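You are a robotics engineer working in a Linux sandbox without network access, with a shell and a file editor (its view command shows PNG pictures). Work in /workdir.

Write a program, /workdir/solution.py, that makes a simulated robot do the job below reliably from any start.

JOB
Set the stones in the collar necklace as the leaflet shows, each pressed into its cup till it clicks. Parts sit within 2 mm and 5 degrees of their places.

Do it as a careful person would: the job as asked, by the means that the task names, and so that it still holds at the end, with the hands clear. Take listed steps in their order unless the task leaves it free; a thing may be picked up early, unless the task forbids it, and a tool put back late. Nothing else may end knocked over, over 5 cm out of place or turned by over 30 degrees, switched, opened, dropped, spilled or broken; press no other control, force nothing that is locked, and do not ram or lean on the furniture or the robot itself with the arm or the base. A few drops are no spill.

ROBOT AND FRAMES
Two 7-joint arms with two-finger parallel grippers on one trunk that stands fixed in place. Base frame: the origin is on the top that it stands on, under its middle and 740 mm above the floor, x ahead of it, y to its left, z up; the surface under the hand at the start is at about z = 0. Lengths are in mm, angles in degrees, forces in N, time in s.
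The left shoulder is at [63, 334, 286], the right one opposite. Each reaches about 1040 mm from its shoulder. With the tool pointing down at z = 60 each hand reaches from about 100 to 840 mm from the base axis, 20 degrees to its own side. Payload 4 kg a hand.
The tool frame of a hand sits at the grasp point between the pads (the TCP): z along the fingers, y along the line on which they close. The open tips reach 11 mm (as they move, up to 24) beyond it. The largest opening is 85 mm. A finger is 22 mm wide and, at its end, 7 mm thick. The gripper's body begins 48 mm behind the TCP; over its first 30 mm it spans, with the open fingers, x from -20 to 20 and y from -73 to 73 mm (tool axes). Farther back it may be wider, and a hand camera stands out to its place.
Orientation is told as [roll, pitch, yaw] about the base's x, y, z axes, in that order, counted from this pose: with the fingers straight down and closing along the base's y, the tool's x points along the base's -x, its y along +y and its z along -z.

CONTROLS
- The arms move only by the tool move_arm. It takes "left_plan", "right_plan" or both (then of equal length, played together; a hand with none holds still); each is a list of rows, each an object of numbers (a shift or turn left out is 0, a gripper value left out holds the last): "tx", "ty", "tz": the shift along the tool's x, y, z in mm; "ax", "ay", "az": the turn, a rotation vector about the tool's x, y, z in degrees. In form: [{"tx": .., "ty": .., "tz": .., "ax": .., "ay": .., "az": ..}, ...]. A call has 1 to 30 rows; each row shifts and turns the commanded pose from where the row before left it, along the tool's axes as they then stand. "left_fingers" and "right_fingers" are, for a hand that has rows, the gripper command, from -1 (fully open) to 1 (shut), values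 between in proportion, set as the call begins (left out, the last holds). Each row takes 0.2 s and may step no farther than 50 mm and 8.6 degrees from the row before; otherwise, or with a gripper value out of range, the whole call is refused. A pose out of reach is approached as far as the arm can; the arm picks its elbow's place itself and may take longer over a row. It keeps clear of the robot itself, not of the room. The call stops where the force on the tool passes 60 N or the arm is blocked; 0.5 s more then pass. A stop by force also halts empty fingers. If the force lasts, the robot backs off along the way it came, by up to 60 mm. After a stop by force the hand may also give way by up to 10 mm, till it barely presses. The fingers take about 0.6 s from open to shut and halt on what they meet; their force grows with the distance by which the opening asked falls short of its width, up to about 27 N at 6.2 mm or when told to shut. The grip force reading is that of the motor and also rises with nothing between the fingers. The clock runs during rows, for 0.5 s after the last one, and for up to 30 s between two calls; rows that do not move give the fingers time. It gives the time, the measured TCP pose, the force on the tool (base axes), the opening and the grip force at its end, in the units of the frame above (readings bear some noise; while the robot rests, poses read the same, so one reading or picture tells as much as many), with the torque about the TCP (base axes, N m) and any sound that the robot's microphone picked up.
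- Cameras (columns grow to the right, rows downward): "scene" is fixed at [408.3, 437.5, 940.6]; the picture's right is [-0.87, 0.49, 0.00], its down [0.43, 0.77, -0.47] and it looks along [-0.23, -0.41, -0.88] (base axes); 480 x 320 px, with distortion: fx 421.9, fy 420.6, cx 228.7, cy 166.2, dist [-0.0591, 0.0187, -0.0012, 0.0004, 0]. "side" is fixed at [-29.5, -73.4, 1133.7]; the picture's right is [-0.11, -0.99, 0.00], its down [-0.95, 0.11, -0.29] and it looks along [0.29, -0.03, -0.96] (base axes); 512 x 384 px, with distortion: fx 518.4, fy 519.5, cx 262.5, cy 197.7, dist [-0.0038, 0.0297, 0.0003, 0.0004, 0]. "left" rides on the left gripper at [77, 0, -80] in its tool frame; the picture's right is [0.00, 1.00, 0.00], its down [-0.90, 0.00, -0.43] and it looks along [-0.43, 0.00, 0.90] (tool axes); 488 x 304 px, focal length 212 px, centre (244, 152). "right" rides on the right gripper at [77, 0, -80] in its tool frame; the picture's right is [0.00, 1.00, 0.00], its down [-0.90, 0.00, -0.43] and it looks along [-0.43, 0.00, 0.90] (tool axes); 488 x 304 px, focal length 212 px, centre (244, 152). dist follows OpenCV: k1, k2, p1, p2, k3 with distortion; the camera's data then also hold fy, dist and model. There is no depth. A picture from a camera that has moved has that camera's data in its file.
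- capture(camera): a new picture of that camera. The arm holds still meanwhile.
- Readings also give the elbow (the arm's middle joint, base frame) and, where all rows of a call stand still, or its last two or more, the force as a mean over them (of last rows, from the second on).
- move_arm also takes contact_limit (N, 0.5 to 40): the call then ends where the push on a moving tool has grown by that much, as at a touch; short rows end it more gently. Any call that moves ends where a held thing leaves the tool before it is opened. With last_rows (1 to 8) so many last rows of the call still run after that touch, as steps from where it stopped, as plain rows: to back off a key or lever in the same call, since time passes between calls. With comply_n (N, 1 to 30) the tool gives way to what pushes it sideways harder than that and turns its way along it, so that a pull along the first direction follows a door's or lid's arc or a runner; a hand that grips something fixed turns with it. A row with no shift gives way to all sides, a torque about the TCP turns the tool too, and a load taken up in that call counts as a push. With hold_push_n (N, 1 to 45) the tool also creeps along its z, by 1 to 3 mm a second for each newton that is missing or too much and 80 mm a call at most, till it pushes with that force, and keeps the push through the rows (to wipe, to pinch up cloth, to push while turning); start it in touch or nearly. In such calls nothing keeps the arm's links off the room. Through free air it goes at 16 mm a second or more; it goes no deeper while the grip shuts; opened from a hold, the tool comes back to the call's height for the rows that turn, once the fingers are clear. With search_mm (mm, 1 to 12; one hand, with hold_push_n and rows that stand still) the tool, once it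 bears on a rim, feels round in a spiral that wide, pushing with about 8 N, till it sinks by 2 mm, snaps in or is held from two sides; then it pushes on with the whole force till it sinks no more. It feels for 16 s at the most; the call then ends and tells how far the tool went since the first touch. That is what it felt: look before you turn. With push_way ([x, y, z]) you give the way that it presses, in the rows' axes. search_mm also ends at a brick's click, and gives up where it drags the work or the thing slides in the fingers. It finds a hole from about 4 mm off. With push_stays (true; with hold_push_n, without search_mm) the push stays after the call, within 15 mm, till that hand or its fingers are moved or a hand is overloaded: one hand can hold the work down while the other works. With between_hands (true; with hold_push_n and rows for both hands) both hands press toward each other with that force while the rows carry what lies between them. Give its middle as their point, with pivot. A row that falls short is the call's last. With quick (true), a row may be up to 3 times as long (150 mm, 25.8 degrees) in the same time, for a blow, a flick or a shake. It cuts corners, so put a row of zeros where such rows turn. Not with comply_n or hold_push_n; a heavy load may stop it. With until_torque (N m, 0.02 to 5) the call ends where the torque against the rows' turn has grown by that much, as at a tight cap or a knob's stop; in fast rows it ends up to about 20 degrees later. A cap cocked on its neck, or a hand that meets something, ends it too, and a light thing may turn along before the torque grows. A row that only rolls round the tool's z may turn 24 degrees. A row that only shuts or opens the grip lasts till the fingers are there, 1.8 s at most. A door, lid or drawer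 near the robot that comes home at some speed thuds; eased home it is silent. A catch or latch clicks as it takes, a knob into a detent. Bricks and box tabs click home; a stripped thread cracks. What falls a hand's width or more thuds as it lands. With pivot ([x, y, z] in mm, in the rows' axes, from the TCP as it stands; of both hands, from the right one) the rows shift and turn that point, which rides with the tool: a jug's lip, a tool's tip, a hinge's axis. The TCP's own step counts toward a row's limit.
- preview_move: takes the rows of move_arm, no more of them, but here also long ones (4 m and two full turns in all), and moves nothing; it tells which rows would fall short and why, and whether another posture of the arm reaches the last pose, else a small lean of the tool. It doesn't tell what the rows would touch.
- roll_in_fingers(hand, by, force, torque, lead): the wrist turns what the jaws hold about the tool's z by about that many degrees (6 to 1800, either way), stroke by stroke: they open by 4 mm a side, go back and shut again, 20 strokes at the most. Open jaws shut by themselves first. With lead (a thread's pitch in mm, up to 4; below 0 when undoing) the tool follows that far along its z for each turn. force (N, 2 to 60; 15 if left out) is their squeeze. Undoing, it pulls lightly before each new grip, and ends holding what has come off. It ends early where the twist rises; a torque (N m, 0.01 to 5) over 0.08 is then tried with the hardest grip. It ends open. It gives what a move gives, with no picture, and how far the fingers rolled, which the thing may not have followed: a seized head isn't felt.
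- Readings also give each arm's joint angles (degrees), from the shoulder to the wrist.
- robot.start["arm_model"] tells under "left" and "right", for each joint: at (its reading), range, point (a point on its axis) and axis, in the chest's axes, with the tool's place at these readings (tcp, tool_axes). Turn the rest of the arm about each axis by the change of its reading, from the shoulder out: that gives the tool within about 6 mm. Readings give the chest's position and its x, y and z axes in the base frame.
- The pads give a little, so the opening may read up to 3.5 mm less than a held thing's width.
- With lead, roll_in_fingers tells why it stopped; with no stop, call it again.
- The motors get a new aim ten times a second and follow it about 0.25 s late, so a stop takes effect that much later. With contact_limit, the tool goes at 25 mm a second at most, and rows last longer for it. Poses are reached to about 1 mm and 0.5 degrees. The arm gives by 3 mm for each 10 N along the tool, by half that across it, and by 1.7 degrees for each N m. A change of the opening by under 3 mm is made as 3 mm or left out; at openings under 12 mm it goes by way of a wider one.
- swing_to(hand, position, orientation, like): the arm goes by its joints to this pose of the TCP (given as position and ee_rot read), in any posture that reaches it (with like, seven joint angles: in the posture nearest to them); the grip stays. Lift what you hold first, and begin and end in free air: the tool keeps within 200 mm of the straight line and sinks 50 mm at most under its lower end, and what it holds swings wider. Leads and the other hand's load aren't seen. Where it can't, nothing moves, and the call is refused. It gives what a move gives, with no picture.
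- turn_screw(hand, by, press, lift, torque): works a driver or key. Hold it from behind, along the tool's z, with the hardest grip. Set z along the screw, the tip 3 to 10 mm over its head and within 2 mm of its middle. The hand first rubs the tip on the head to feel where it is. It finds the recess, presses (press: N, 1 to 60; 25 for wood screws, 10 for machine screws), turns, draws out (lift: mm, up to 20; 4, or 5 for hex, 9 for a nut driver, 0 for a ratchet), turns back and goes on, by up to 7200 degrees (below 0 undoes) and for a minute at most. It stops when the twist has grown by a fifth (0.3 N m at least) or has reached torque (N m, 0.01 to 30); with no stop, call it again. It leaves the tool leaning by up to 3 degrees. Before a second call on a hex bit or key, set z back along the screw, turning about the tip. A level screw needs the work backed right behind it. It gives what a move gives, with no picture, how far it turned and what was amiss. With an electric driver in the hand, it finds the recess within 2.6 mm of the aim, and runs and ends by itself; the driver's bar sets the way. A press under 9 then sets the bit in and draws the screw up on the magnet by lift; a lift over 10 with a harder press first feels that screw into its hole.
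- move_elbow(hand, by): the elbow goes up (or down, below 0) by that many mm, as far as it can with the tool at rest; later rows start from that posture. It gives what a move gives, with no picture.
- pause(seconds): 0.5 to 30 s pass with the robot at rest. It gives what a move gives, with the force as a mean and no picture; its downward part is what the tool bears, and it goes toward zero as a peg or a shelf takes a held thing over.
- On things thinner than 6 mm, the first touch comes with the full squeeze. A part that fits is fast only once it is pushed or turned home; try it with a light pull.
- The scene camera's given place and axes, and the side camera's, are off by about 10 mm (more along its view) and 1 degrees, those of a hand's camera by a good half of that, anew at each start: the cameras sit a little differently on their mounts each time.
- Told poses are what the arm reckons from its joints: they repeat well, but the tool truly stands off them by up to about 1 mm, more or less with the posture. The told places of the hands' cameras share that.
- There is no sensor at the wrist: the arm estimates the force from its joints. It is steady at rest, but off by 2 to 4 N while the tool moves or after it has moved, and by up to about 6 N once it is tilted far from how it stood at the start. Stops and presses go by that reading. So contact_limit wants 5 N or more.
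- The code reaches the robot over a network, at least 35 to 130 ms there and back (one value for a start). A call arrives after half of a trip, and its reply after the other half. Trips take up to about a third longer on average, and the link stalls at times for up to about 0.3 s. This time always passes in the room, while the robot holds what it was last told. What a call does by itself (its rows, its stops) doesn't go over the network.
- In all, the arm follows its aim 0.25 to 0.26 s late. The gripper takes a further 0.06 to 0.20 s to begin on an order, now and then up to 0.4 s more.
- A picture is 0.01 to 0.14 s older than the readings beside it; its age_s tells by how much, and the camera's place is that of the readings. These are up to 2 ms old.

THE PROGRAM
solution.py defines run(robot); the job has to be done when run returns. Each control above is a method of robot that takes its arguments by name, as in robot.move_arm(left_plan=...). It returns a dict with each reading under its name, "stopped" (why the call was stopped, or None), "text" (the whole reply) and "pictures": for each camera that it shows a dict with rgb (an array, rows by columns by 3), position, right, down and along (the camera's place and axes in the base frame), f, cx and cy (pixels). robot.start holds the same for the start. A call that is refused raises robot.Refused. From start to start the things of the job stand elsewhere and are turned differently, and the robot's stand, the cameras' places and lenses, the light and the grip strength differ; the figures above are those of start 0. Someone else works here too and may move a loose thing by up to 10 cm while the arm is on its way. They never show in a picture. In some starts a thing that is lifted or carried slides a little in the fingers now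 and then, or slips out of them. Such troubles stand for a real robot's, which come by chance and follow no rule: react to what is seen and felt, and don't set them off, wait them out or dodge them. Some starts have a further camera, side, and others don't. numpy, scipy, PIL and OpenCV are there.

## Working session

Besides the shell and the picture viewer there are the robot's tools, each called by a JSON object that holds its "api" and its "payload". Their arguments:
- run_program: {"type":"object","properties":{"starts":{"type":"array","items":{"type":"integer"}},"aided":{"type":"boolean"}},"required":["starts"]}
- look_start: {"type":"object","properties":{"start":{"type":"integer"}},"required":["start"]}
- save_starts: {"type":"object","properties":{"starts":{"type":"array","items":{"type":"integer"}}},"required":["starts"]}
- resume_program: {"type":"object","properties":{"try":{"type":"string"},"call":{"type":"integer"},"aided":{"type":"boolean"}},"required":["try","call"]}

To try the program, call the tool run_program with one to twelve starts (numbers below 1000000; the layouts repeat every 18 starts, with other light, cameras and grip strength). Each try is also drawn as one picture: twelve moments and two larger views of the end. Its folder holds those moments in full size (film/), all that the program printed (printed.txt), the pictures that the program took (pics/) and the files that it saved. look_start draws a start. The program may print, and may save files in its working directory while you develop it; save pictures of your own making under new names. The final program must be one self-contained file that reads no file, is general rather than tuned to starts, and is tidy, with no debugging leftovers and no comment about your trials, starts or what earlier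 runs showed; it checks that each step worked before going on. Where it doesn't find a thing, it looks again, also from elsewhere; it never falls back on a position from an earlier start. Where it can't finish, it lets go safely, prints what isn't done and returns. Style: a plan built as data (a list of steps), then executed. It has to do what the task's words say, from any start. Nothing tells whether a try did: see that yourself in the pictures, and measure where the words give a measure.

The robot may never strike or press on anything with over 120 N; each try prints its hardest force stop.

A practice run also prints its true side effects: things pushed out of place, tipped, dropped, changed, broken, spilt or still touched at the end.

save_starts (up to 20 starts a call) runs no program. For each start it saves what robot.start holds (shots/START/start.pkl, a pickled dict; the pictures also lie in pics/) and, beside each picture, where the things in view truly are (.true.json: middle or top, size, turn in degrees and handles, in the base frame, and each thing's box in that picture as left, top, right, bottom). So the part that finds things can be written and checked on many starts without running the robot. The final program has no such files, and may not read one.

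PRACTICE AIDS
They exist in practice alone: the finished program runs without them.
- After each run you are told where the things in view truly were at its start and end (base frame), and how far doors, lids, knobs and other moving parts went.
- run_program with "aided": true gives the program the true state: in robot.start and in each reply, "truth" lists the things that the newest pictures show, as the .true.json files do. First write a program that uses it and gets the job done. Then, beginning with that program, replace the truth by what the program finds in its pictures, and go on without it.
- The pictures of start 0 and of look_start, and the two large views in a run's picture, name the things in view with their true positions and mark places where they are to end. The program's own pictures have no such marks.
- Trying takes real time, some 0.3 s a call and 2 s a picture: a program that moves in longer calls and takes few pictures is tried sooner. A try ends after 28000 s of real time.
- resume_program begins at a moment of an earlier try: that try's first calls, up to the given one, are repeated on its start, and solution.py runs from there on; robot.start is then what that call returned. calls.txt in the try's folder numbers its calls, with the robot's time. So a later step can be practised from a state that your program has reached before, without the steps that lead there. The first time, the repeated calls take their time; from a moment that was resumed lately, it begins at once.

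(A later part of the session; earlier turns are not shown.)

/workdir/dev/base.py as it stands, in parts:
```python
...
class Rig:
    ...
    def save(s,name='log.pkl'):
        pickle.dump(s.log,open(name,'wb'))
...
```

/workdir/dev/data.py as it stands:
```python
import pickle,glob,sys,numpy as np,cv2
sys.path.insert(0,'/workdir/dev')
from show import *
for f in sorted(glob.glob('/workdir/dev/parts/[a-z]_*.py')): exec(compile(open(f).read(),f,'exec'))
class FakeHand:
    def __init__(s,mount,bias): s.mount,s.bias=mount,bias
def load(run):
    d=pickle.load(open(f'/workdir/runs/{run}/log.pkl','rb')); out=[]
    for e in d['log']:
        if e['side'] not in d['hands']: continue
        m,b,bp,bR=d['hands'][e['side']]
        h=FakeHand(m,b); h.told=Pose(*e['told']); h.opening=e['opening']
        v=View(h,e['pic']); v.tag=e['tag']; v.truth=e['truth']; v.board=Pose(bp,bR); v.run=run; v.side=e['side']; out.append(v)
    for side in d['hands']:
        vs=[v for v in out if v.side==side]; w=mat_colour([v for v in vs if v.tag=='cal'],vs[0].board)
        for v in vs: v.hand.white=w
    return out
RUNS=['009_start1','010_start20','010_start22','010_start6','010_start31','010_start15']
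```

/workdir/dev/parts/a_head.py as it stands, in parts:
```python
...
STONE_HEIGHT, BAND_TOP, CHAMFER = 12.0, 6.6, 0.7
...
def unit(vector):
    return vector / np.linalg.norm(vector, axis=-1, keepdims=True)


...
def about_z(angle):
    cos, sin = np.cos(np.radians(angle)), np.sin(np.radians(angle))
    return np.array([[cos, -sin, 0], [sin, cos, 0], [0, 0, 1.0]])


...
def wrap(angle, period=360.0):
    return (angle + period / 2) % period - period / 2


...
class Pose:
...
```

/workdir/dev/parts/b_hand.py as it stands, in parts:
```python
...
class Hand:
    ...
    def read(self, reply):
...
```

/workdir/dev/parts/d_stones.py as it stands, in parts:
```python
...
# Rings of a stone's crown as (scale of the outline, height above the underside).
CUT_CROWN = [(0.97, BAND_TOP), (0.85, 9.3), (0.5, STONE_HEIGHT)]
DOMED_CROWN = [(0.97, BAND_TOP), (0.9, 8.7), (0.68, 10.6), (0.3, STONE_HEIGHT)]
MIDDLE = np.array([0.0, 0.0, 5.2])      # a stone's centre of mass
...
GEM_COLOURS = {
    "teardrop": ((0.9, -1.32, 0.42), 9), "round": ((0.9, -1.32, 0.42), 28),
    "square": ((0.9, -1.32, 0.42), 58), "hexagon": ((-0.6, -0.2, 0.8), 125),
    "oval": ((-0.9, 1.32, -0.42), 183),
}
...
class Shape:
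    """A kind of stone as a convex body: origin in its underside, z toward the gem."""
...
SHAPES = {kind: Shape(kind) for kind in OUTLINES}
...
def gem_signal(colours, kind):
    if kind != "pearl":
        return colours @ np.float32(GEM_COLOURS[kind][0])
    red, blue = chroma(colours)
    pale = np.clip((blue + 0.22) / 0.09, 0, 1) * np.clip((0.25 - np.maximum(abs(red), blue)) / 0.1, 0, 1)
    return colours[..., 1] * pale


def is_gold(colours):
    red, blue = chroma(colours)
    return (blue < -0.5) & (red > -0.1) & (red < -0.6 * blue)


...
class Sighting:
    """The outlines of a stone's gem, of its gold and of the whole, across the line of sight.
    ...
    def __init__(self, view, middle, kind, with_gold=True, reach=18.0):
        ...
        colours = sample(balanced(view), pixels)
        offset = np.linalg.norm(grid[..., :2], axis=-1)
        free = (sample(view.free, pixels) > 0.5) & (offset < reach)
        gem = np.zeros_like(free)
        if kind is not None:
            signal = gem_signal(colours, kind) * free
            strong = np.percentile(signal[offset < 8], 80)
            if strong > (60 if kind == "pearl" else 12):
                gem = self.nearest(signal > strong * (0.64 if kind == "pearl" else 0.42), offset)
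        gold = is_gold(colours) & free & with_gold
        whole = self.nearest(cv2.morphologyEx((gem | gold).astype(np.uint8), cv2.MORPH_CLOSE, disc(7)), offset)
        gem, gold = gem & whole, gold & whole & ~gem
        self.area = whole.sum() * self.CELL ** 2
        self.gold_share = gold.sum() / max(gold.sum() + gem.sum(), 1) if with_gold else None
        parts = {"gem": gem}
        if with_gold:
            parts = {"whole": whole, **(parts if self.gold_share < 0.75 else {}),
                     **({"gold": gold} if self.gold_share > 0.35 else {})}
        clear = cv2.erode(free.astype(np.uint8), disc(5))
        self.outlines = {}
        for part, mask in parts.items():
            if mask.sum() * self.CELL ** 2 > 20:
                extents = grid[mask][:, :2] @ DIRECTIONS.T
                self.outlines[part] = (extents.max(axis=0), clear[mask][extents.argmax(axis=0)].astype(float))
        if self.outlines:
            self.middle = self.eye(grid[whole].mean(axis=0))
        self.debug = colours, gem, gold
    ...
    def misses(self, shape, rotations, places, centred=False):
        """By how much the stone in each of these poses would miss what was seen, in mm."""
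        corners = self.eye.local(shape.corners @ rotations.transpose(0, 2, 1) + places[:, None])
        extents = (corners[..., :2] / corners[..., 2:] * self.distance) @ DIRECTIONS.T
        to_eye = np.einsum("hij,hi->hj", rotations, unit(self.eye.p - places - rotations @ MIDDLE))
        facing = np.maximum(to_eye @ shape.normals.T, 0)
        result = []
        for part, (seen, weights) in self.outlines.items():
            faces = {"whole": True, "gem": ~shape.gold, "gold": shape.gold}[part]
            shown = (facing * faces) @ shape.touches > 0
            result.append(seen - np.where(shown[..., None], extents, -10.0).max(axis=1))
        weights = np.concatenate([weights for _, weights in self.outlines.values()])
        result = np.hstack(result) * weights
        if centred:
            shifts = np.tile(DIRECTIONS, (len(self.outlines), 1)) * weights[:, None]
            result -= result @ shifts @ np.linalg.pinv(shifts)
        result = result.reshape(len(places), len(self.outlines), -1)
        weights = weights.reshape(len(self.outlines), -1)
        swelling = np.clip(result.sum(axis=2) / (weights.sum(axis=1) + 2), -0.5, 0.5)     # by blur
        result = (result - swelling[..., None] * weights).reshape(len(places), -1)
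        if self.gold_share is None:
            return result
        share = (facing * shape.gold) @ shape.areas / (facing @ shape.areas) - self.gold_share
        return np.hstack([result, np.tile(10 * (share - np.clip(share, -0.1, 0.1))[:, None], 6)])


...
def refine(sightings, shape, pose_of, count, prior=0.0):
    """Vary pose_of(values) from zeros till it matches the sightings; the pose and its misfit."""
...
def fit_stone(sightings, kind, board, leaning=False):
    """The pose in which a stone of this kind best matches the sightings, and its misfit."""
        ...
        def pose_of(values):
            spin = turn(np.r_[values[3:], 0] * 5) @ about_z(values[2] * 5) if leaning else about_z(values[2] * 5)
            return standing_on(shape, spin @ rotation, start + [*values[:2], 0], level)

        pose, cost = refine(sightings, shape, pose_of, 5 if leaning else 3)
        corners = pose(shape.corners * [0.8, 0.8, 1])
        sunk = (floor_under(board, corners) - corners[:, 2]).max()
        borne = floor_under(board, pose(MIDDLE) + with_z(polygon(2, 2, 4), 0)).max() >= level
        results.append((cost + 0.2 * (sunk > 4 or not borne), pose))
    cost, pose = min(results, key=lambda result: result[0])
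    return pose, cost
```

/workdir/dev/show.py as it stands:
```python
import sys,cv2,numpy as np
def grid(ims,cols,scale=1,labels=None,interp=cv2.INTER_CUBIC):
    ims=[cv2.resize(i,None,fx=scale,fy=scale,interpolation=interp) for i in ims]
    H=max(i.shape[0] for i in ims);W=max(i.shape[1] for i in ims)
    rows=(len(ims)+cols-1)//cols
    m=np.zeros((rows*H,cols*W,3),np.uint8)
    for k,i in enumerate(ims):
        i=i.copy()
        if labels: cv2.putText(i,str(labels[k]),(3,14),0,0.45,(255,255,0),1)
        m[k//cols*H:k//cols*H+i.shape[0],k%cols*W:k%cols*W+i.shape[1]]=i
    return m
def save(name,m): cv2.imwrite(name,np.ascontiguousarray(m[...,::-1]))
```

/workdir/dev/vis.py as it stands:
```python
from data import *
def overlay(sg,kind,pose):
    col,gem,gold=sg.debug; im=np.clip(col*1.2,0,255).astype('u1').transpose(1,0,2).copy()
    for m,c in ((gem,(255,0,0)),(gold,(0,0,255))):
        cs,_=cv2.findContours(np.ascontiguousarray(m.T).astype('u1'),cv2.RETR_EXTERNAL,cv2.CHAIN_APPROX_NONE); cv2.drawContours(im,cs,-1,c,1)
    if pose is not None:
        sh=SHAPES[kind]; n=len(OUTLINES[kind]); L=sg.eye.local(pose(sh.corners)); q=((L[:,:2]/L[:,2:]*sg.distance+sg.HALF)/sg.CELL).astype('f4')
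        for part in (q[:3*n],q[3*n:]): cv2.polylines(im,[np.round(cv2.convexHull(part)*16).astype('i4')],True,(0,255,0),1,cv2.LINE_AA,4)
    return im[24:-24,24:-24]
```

View /workdir/dev/a.png

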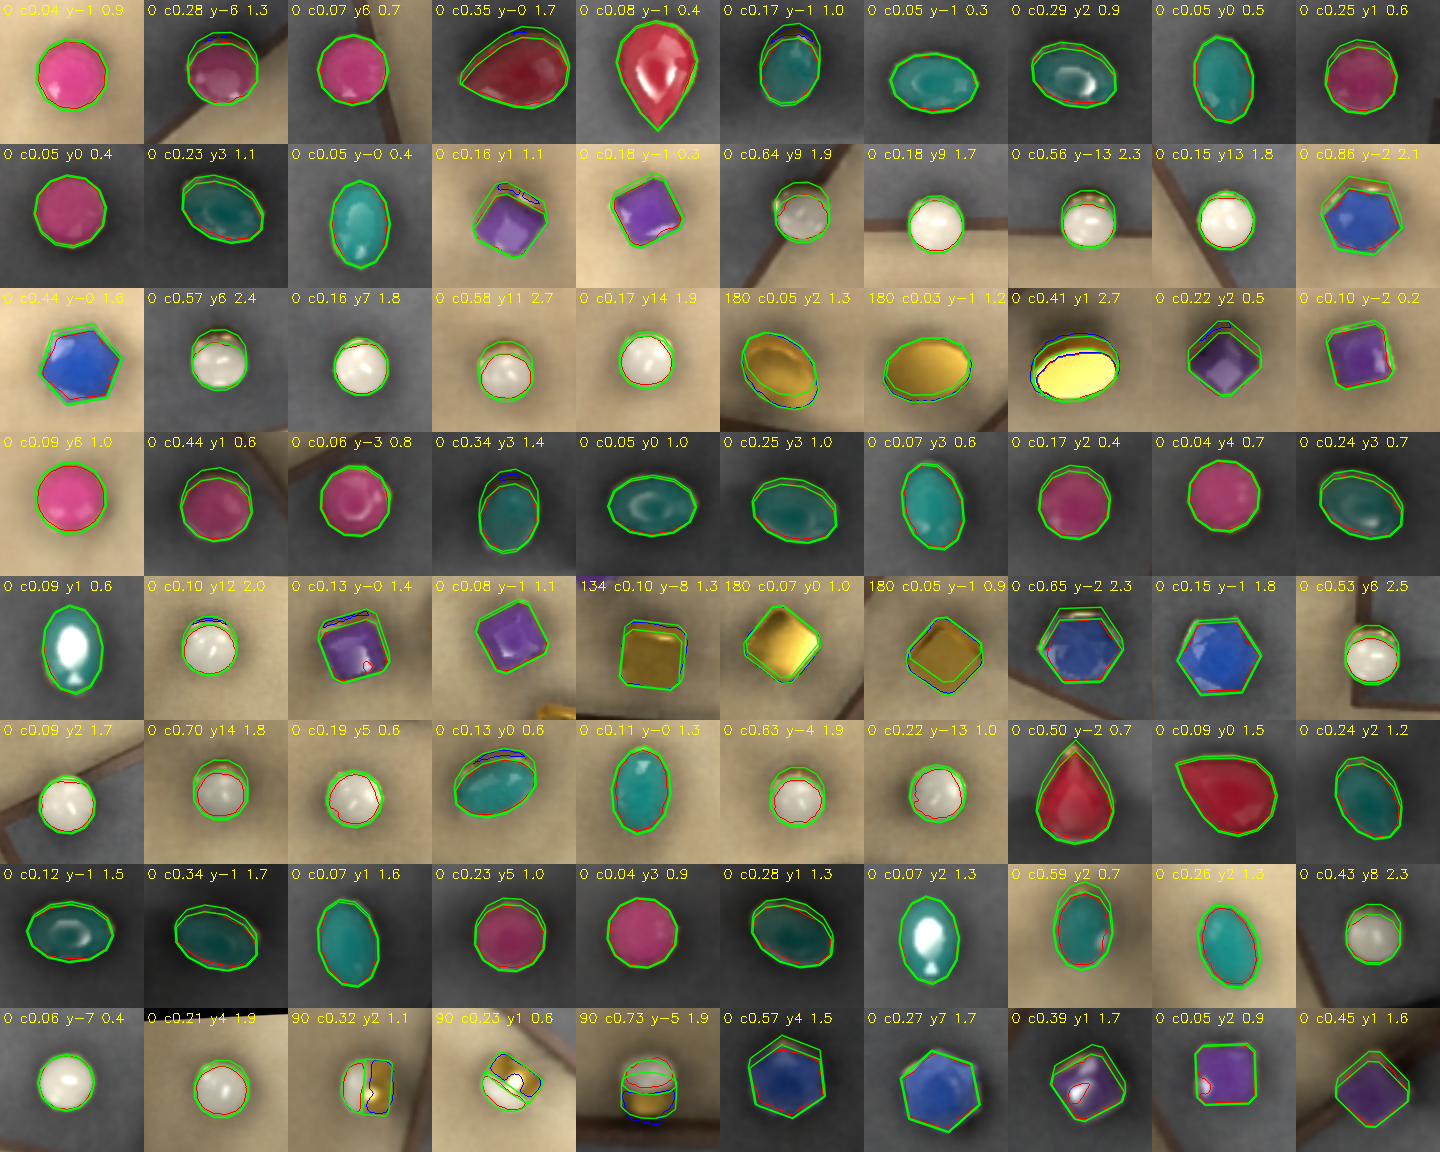

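```bash
cd /workdir; python - <<'E'
s=open('dev/parts/d_stones.py').read()
s=s.replace('"oval": ((-0.9, 1.32, -0.42), 183)','"oval": ((-1.0, 0.9, 0.1), 183)')
s=s.replace("return (blue < -0.5) & (red > -0.1) & (red < -0.6 * blue)","return (blue < np.clip(-0.22 - 2.5 * red, -0.5, -0.22)) & (red > -0.1) & (red < -0.6 * blue)")
s=s.replace('''        parts = {"gem": gem}
        if with_gold:
            parts = {"whole": whole, **(parts if self.gold_share < 0.75 else {}),
                     **({"gold": gold} if self.gold_share > 0.35 else {})}
''','''        share = self.gold_share or 0.0
        parts = {part: mask for part, mask, large in (("gem", gem, share < 0.75), ("gold", gold, share > 0.3),
                                                      ("whole", whole, share > 0.3)) if large}
''')
s=s.replace("np.clip(share, -0.1, 0.1)","np.clip(share, -0.1, 0.25)")
open('dev/parts/d_stones.py','w').write(s)
E
cat > dev/v8.py <<'E'
from vis import *
import data
pairs={k:[] for k in SHAPES}
for r in RUNS:
    G={}
    for v in load(r):
        if v.tag[0]!='close': continue
        c=np.array(v.tag[2],float); t=min(v.truth,key=lambda t:np.linalg.norm(t['centre']-c))
        if np.linalg.norm(t['centre']-c)>2 or t['tilt']: continue
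        k=t['name'].split()[0]
        G.setdefault(v.tag,[]).append((k,Sighting(v,c,k,with_gold=False),Pose(c-[0,0,6],about_z(t['yaw']-90))))
    # add oblique views
    for tag,g in G.items():
        if len(g)>1:
            c=np.array(tag[2],float)
            pairs[g[0][0]].append(([x[1] for x in g],g[0][2]))
def total(kinds,crown,name):
    setattr(data,name,crown); cs=[];dd=[]
    for k in kinds:
        sh=Shape(k)
        for sgs,p in pairs[k]:
            f=lambda x:Pose(p.p+[x[0],x[1],0],about_z(x[2]*5)@p.R)
            a=[refine([s],sh,f,3) for s in sgs]
            d=a[0][0].p-a[1][0].p
            cs+=[x[1] for x in a]; dd.append([np.linalg.norm(d),d@unit((sgs[0].eye.p-sgs[1].eye.p)*[1,1,0])])
    dd=np.array(dd); return np.mean(cs).round(3),np.median(dd,0).round(2),np.percentile(dd[:,0],90).round(2)
for k in ['round','oval','square','hexagon','teardrop']:
    print(k)
    for cr in ([(0.97,6.6),(.85,9.3),(.5,12)],[(0.97,7.2),(.85,9.3),(.5,12)],[(0.97,7.2),(.85,9.8),(.5,12)],[(0.97,7.8),(.85,9.8),(.5,12)],[(0.94,7.2),(.85,9.8),(.5,12)],[(0.94,7.2),(.8,9.8),(.5,12)],[(1,7.2),(.85,9.8),(.5,12)]):
        print('  ',cr,total([k],cr,'CUT_CROWN'))
for cr in ([(0.97,6.6),(.9,8.7),(.68,10.6),(.3,12)],[(0.97,7.2),(.9,9.2),(.68,11),(.3,12)],[(0.94,7.2),(.87,9.2),(.68,11),(.3,12)],[(0.94,7.8),(.87,9.7),(.68,11.3),(.3,12)]):
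    print('  ',cr,total(['pearl'],cr,'DOMED_CROWN'))
E
cd dev; python v8.py
```

```text
round
   [(0.97, 6.6), (0.85, 9.3), (0.5, 12)] (np.float64(0.052), array([ 0.42, -0.35]), np.float64(0.92))
   [(0.97, 7.2), (0.85, 9.3), (0.5, 12)] (np.float64(0.049), array([ 0.31, -0.18]), np.float64(0.93))
   [(0.97, 7.2), (0.85, 9.8), (0.5, 12)] (np.float64(0.051), array([ 0.31, -0.18]), np.float64(0.92))
   [(0.97, 7.8), (0.85, 9.8), (0.5, 12)] (np.float64(0.05), array([0.25, 0.02]), np.float64(0.94))
   [(0.94, 7.2), (0.85, 9.8), (0.5, 12)] (np.float64(0.057), array([ 0.3 , -0.12]), np.float64(0.93))
   [(0.94, 7.2), (0.8, 9.8), (0.5, 12)] (np.float64(0.049), array([ 0.3 , -0.17]), np.float64(0.93))
   [(1, 7.2), (0.85, 9.8), (0.5, 12)] (np.float64(0.066), array([ 0.31, -0.19]), np.float64(0.91))
oval
   [(0.97, 6.6), (0.85, 9.3), (0.5, 12)] (np.float64(0.139), array([ 0.93, -0.8 ]), np.float64(1.41))
   [(0.97, 7.2), (0.85, 9.3), (0.5, 12)] (np.float64(0.14), array([ 0.74, -0.62]), np.float64(1.23))
   [(0.97, 7.2), (0.85, 9.8), (0.5, 12)] (np.float64(0.144), array([ 0.66, -0.52]), np.float64(1.23))
   [(0.97, 7.8), (0.85, 9.8), (0.5, 12)] (np.float64(0.147), array([ 0.55, -0.32]), np.float64(1.06))
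   [(0.94, 7.2), (0.85, 9.8), (0.5, 12)] (np.float64(0.126), array([ 0.63, -0.46]), np.float64(1.17))
   [(0.94, 7.2), (0.8, 9.8), (0.5, 12)] (np.float64(0.114), array([ 0.7 , -0.55]), np.float64(1.2))
   [(1, 7.2), (0.85, 9.8), (0.5, 12)] (np.float64(0.228), array([ 0.77, -0.67]), np.float64(1.27))
square
   [(0.97, 6.6), (0.85, 9.3), (0.5, 12)] (np.float64(0.083), array([ 0.49, -0.36]), np.float64(0.71))
   [(0.97, 7.2), (0.85, 9.3), (0.5, 12)] (np.float64(0.079), array([ 0.38, -0.19]), np.float64(0.65))
   [(0.97, 7.2), (0.85, 9.8), (0.5, 12)] (np.float64(0.082), array([ 0.39, -0.09]), np.float64(0.59))
   [(0.97, 7.8), (0.85, 9.8), (0.5, 12)] (np.float64(0.08), array([0.35, 0.09]), np.float64(0.56))
   [(0.94, 7.2), (0.85, 9.8), (0.5, 12)] (np.float64(0.089), array([0.37, 0.05]), np.float64(0.6))
   [(0.94, 7.2), (0.8, 9.8), (0.5, 12)] (np.float64(0.077), array([ 0.37, -0.15]), np.float64(0.62))
   [(1, 7.2), (0.85, 9.8), (0.5, 12)] (np.float64(0.11), array([ 0.39, -0.15]), np.float64(0.59))
hexagon
   [(0.97, 6.6), (0.85, 9.3), (0.5, 12)] (np.float64(0.224), array([ 0.91, -0.8 ]), np.float64(1.17))
   [(0.97, 7.2), (0.85, 9.3), (0.5, 12)] (np.float64(0.23), array([ 0.72, -0.62]), np.float64(0.95))
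   [(0.97, 7.2), (0.85, 9.8), (0.5, 12)] (np.float64(0.24), array([ 0.67, -0.51]), np.float64(0.91))
   [(0.97, 7.8), (0.85, 9.8), (0.5, 12)] (np.float64(0.25), array([ 0.49, -0.32]), np.float64(0.75))
   [(0.94, 7.2), (0.85, 9.8), (0.5, 12)] (np.float64(0.166), array([ 0.59, -0.35]), np.float64(0.89))
   [(0.94, 7.2), (0.8, 9.8), (0.5, 12)] (np.float64(0.149), array([ 0.66, -0.56]), np.float64(0.95))
   [(1, 7.2), (0.85, 9.8), (0.5, 12)] (np.float64(0.424), array([ 0.72, -0.66]), np.float64(1.03))
teardrop
   [(0.97, 6.6), (0.85, 9.3), (0.5, 12)] (np.float64(0.119), array([ 1.01, -0.92]), np.float64(1.06))
   [(0.97, 7.2), (0.85, 9.3), (0.5, 12)] (np.float64(0.12), array([ 0.76, -0.64]), np.float64(0.81))
   [(0.97, 7.2), (0.85, 9.8), (0.5, 12)] (np.float64(0.124), array([ 0.73, -0.64]), np.float64(0.77))
   [(0.97, 7.8), (0.85, 9.8), (0.5, 12)] (np.float64(0.129), array([ 0.53, -0.34]), np.float64(0.65))
   [(0.94, 7.2), (0.85, 9.8), (0.5, 12)] (np.float64(0.124), array([ 0.68, -0.63]), np.float64(0.73))
   [(0.94, 7.2), (0.8, 9.8), (0.5, 12)] (np.float64(0.103), array([ 0.8, -0.7]), np.float64(0.81))
   [(1, 7.2), (0.85, 9.8), (0.5, 12)] (np.float64(0.233), array([ 0.64, -0.61]), np.float64(0.85))
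   [(0.97, 6.6), (0.9, 8.7), (0.68, 10.6), (0.3, 12)] (np.float64(0.137), array([ 1.17, -1.15]), np.float64(1.51))
   [(0.97, 7.2), (0.9, 9.2), (0.68, 11), (0.3, 12)] (np.float64(0.141), array([ 0.89, -0.87]), np.float64(1.27))
   [(0.94, 7.2), (0.87, 9.2), (0.68, 11), (0.3, 12)] (np.float64(0.099), array([ 0.88, -0.85]), np.float64(1.26))
   [(0.94, 7.8), (0.87, 9.7), (0.68, 11.3), (0.3, 12)] (np.float64(0.1), array([ 0.69, -0.58]), np.float64(1.03))
```

```bash
cd /workdir; python - <<'E'
s=open('dev/parts/d_stones.py').read()
s=s.replace('"oval": ((-1.0, 0.9, 0.1), 183)','"oval": ((-0.9, 1.32, -0.42), 183)')
s=s.replace('((-0.6, -0.2, 0.8), 125)','((-0.7, 0.4, 0.3), 125)')
s=s.replace("return colours @ np.float32(GEM_COLOURS[kind][0])","return colours @ np.float32(GEM_COLOURS[kind][0]) * ~is_gold(colours)")
s=s.replace('(0.64 if kind == "pearl" else 0.42)','{"pearl": 0.6, "hexagon": 0.2}.get(kind, 0.4)')
s=s.replace("-0.5, 0.5)     # by blur","-0.7, 0.7)     # by blur")
open('dev/parts/d_stones.py','w').write(s)
s=open('dev/v8.py').read()
s=s[:s.index("for k in ['round'")]
s+='''
from scipy.optimize import minimize
def J(kinds,cr,name):
    c,d,p=total(kinds,cr,name); return c*4+abs(d[1])*.5+d[0]*.5
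cut=['round','oval','square','hexagon','teardrop']
for k in cut: pairs[k]=pairs[k][::2 if k=='oval' else 1]
f=lambda x:[(x[0],x[1]*10),(x[2],x[3]*10),(x[4],12)]
x0=np.array([.95,.78,.8,1.,.5])
r=minimize(lambda x:J(cut,f(x),'CUT_CROWN'),x0,method='Nelder-Mead',options=dict(maxfev=90,initial_simplex=np.vstack([x0,x0+np.eye(5)*.04])))
print(np.round(f(r.x),2))
for k in cut: print(k,total([k],f(r.x),'CUT_CROWN'))
f=lambda x:[(x[0],x[1]*10),(x[2],x[3]*10),(x[4],11.3),(.3,12)]
x0=np.array([.94,.8,.85,1.,.65])
r=minimize(lambda x:J(['pearl'],f(x),'DOMED_CROWN'),x0,method='Nelder-Mead',options=dict(maxfev=90,initial_simplex=np.vstack([x0,x0+np.eye(5)*.04])))
print(np.round(f(r.x),2),total(['pearl'],f(r.x),'DOMED_CROWN'))
'''
open('dev/v8.py','w').write(s)
E
cd dev; time python v8.py
```

```text
[[ 0.94  8.05]
 [ 0.81 10.08]
 [ 0.49 12.  ]]
round (np.float64(0.049), array([0.26, 0.16]), np.float64(0.94))
oval (np.float64(0.08), array([ 0.38, -0.04]), np.float64(0.62))
square (np.float64(0.073), array([0.32, 0.19]), np.float64(0.68))
hexagon (np.float64(0.124), array([ 0.46, -0.1 ]), np.float64(1.01))
teardrop (np.float64(0.1), array([ 0.39, -0.33]), np.float64(0.68))
[[ 0.91  9.03]
 [ 0.92  9.61]
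 [ 0.62 11.3 ]
 [ 0.3  12.  ]] (np.float64(0.07), array([0.34, 0.  ]), np.float64(0.57))
real	0m14.196s
user	0m14.135s
sys	0m0.271s
```

```bash
cd /workdir; python - <<'E'
s=open('dev/parts/d_stones.py').read()
s=s.replace("CUT_CROWN = [(0.97, BAND_TOP), (0.85, 9.3), (0.5, STONE_HEIGHT)]","CUT_CROWN = [(0.94, 7.9), (0.81, 10.0), (0.5, STONE_HEIGHT)]")
s=s.replace("DOMED_CROWN = [(0.97, BAND_TOP), (0.9, 8.7), (0.68, 10.6), (0.3, STONE_HEIGHT)]","DOMED_CROWN = [(0.93, 8.6), (0.86, 9.9), (0.62, 11.3), (0.3, STONE_HEIGHT)]")
s=s.replace("        results.append((cost + 0.2 * (sunk > 4 or not borne), pose))","""        unusual = abs(wrap(pose.tilt, 90)) > 1
        results.append((cost + 0.2 * (sunk > 4 or not borne) + 0.06 * unusual, pose))""")
open('dev/parts/d_stones.py','w').write(s)
E
cat > dev/v9.py <<'E'
from vis import *
import time
np.set_printoptions(suppress=True,linewidth=200)
ims=[];lab=[]
for r in RUNS:
    G={}
    for v in load(r):
        if v.tag[0]!='close': continue
        c=np.array(v.tag[2],float); t=min(v.truth,key=lambda t:np.linalg.norm(t['centre']-c))
        if np.linalg.norm(t['centre']-c)>2 or not t['tilt']: continue
        G.setdefault(v.tag,[t]).append(v)
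    for tag,(t,*vs) in G.items():
        c=np.array(tag[2],float); k0=t['name'].split()[0]; t0=time.time()
        for use in ([vs[0]],vs[:2]):
            res=[]
            for k in SHAPES:
                sgs=[Sighting(v,c,k) for v in use]
                if not all(s.outlines for s in sgs): continue
                pose,cost=fit_stone(sgs,k,vs[0].board); res.append((round(cost,2),k,round(pose.tilt)))
            print(r,k0,t['tilt'],len(use),sorted(res)[:3],round(time.time()-t0,1))
        sgs=[Sighting(v,c,k0) for v in vs]
        pose,cost=fit_stone(sgs[:2],k0,vs[0].board); p2,c2=fit_stone(sgs[:2],k0,vs[0].board,True)
        print('    rest',round(pose.tilt),round(cost,2),(pose([0,0,6])-c).round(1),'lean',round(p2.tilt),round(c2,2),(p2([0,0,6])-c).round(1),[round(s.gold_share,2) for s in sgs])
        if c2<cost: pose=p2
        for sg in sgs: ims.append(overlay(sg,k0,pose)); lab.append(f"{pose.tilt:.0f}")
save('a.png',grid(ims,6,1.6,lab))
E
cd dev; python v7.py | head -7; python v9.py
```

```text
4.563714504241943 162
pearl 40 wrong state 0 cost [0.06 0.1  0.16] err [1.29 1.71 2.47] yaw [ 8.3 12.6 14.7] pair [0.44 0.8  0.88]
round 20 wrong state 0 cost [0.03 0.06 0.14] err [0.6  0.95 1.11] yaw [ 3.8  5.7 10.6] pair [0.28 0.94 1.04]
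oval 44 wrong state 0 cost [0.06 0.12 0.18] err [0.62 1.38 1.99] yaw [1.  2.1 3.1] pair [0.43 0.84 1.16]
square 20 wrong state 0 cost [0.06 0.1  0.15] err [1.15 1.52 1.84] yaw [0.7 2.  2.4] pair [0.33 0.59 0.94]
hexagon 10 wrong state 0 cost [0.09 0.2  0.21] err [1.55 2.07 2.17] yaw [1.3 2.6 7. ] pair [0.53 1.09 1.37]
teardrop 10 wrong state 0 cost [0.07 0.13 0.14] err [0.64 0.92 1.33] yaw [0.7 1.6 2.1] pair [0.5  0.66 0.71]
009_start1 oval 180 1 [(0.06, 'oval', 180), (0.44, 'round', 90), (0.48, 'hexagon', 90)] 0.2
009_start1 oval 180 2 [(0.09, 'oval', 180), (0.57, 'square', 90), (0.59, 'hexagon', 145)] 0.4
    rest 180 0.09 [-0.9 -0.9  0. ] lean 144 0.13 [-1.  -2.1  1.4] [np.float64(1.0), np.float64(1.0), np.float64(1.0)]
010_start20 square 180 1 [(0.09, 'square', 180), (0.32, 'round', 180), (0.43, 'oval', 90)] 0.2
010_start20 square 180 2 [(0.15, 'square', 180), (0.34, 'round', 180), (0.65, 'hexagon', 119)] 0.5
    rest 180 0.15 [-0.8 -0.1  0. ] lean 152 0.15 [ 0.2 -0.3  1.1] [np.float64(1.0), np.float64(1.0), np.float64(1.0)]
010_start22 pearl 90 1 [(0.26, 'pearl', 90), (1.22, 'oval', 90), (1.91, 'round', 90)] 0.2
010_start22 pearl 90 2 [(0.3, 'pearl', 90), (1.41, 'oval', 90), (1.67, 'square', 90)] 0.6
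    rest 90 0.3 [ 0.7 -0.7 -0.2] lean 75 0.31 [ 0.6 -0.5  1. ] [np.float64(0.59), np.float64(0.56), np.float64(0.54)]
010_start6 hexagon 50 1 [(0.68, 'hexagon', 90), (0.96, 'square', 115), (np.float64(1.03), 'round', 118)] 0.2
010_start6 hexagon 50 2 [(0.85, 'hexagon', 90), (np.float64(1.22), 'round', 90), (np.float64(1.22), 'square', 90)] 0.6
    rest 90 0.85 [-0.5  1.5 -1.9] lean 49 0.35 [-0.6  1.   0. ] [np.float64(0.48), np.float64(0.3), np.float64(0.0)]
010_start31 round 180 1 [(0.09, 'round', 180), (0.31, 'square', 145), (0.44, 'pearl', 139)] 0.2
010_start31 round 180 1 [(0.09, 'round', 180), (0.31, 'square', 145), (0.44, 'pearl', 139)] 0.4
    rest 180 0.09 [1.2 1.1 0. ] lean 161 0.12 [2.2 0.9 1.1] [np.float64(1.0)]
010_start15 pearl 180 1 [(0.05, 'pearl', 180), (0.4, 'oval', 90), (0.62, 'square', 90)] 0.2
010_start15 pearl 180 2 [(0.07, 'pearl', 180), (0.73, 'oval', 90), (0.85, 'square', 90)] 0.5
    rest 180 0.07 [-0.9 -1.3  0. ] lean 152 0.15 [-2.  -1.3  0.7] [np.float64(1.0), np.float64(1.0), np.float64(1.0)]
010_start15 pearl 90 1 [(0.26, 'pearl', 90), (1.13, 'oval', 90), (1.74, 'square', 90)] 0.2
010_start15 pearl 90 2 [(0.35, 'pearl', 90), (1.22, 'oval', 90), (1.49, 'square', 90)] 0.5
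    rest 90 0.35 [-1.1 -1.  -0.2] lean 74 0.31 [-0.9 -1.3  1.2] [np.float64(0.61), np.float64(0.63)]
```

View /workdir/dev/a.png

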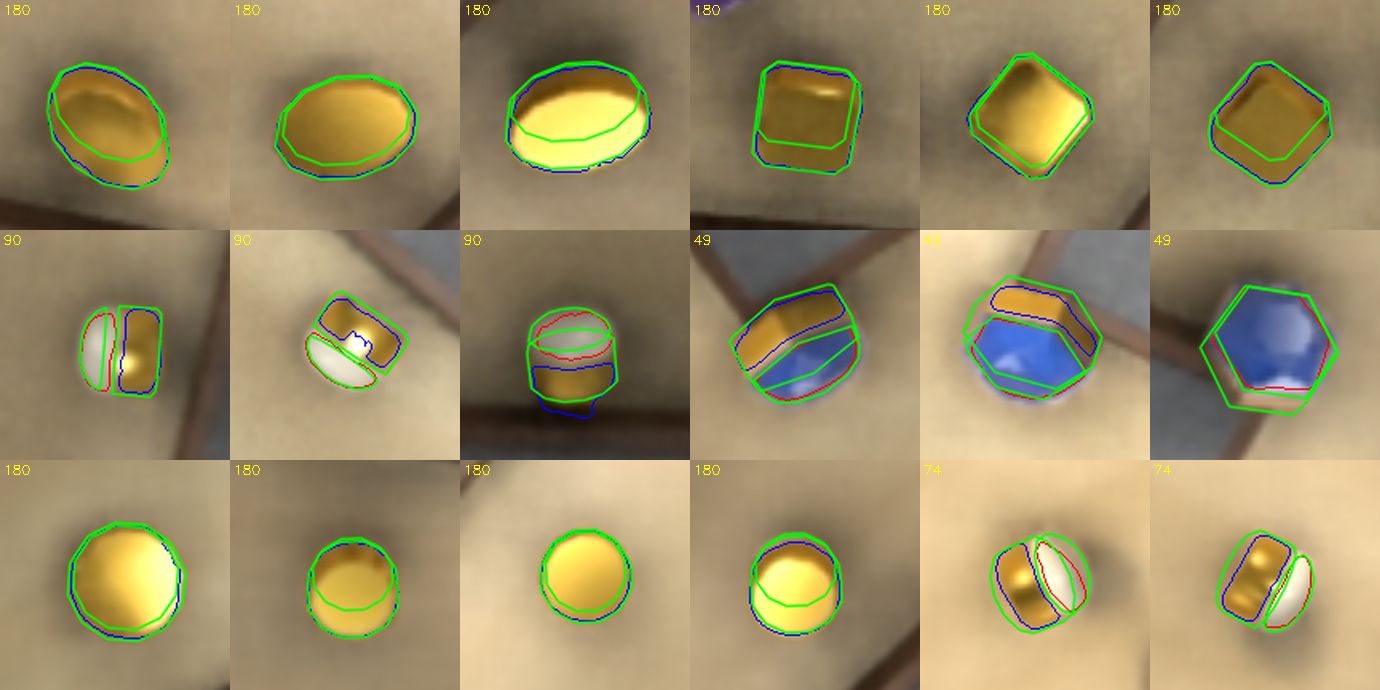

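```bash
cd /workdir/dev; cat > v10.py <<'E'
from data import *
ims=[]
def proj(p,P):
    P=np.asarray(P,float)-p['position'];z=P@p['along']
    q=np.stack([P@p['right']/z,P@p['down']/z],-1);r2=(q**2).sum(-1,keepdims=True);q=q*(1+p['dist'][0]*r2+p['dist'][1]*r2**2)
    return q*[p['f'],p['fy']]+[p['cx'],p['cy']]
for s in range(0,18):
    d=pickle.load(open(f'../shots/{s}/start.pkl','rb'))
    for c in ('scene','side'):
        if c not in d['pictures']: continue
        p=d['pictures'][c]; q=proj(p,[20,0,60])
        if not(30<q[0]<p['rgb'].shape[1]-30 and 30<q[1]<p['rgb'].shape[0]-30) or len(ims)>=12: continue
        im=cv2.resize(cv2.getRectSubPix(p['rgb'],(120,120),tuple(map(float,q))),None,fx=3,fy=3,interpolation=cv2.INTER_CUBIC)
        for P,col in (([100,0,0],(255,0,0)),([0,100,0],(0,255,0)),([0,0,100],(0,0,255))):
            a,b=[tuple(((proj(p,x)-q+60)*3).astype(int).tolist()) for x in ([0,0,0],P)]
            cv2.line(im,a,b,col,1)
        ims.append(im)
save('a.png',grid(ims,4))
E
python v10.py
```

```text
(no output)
```

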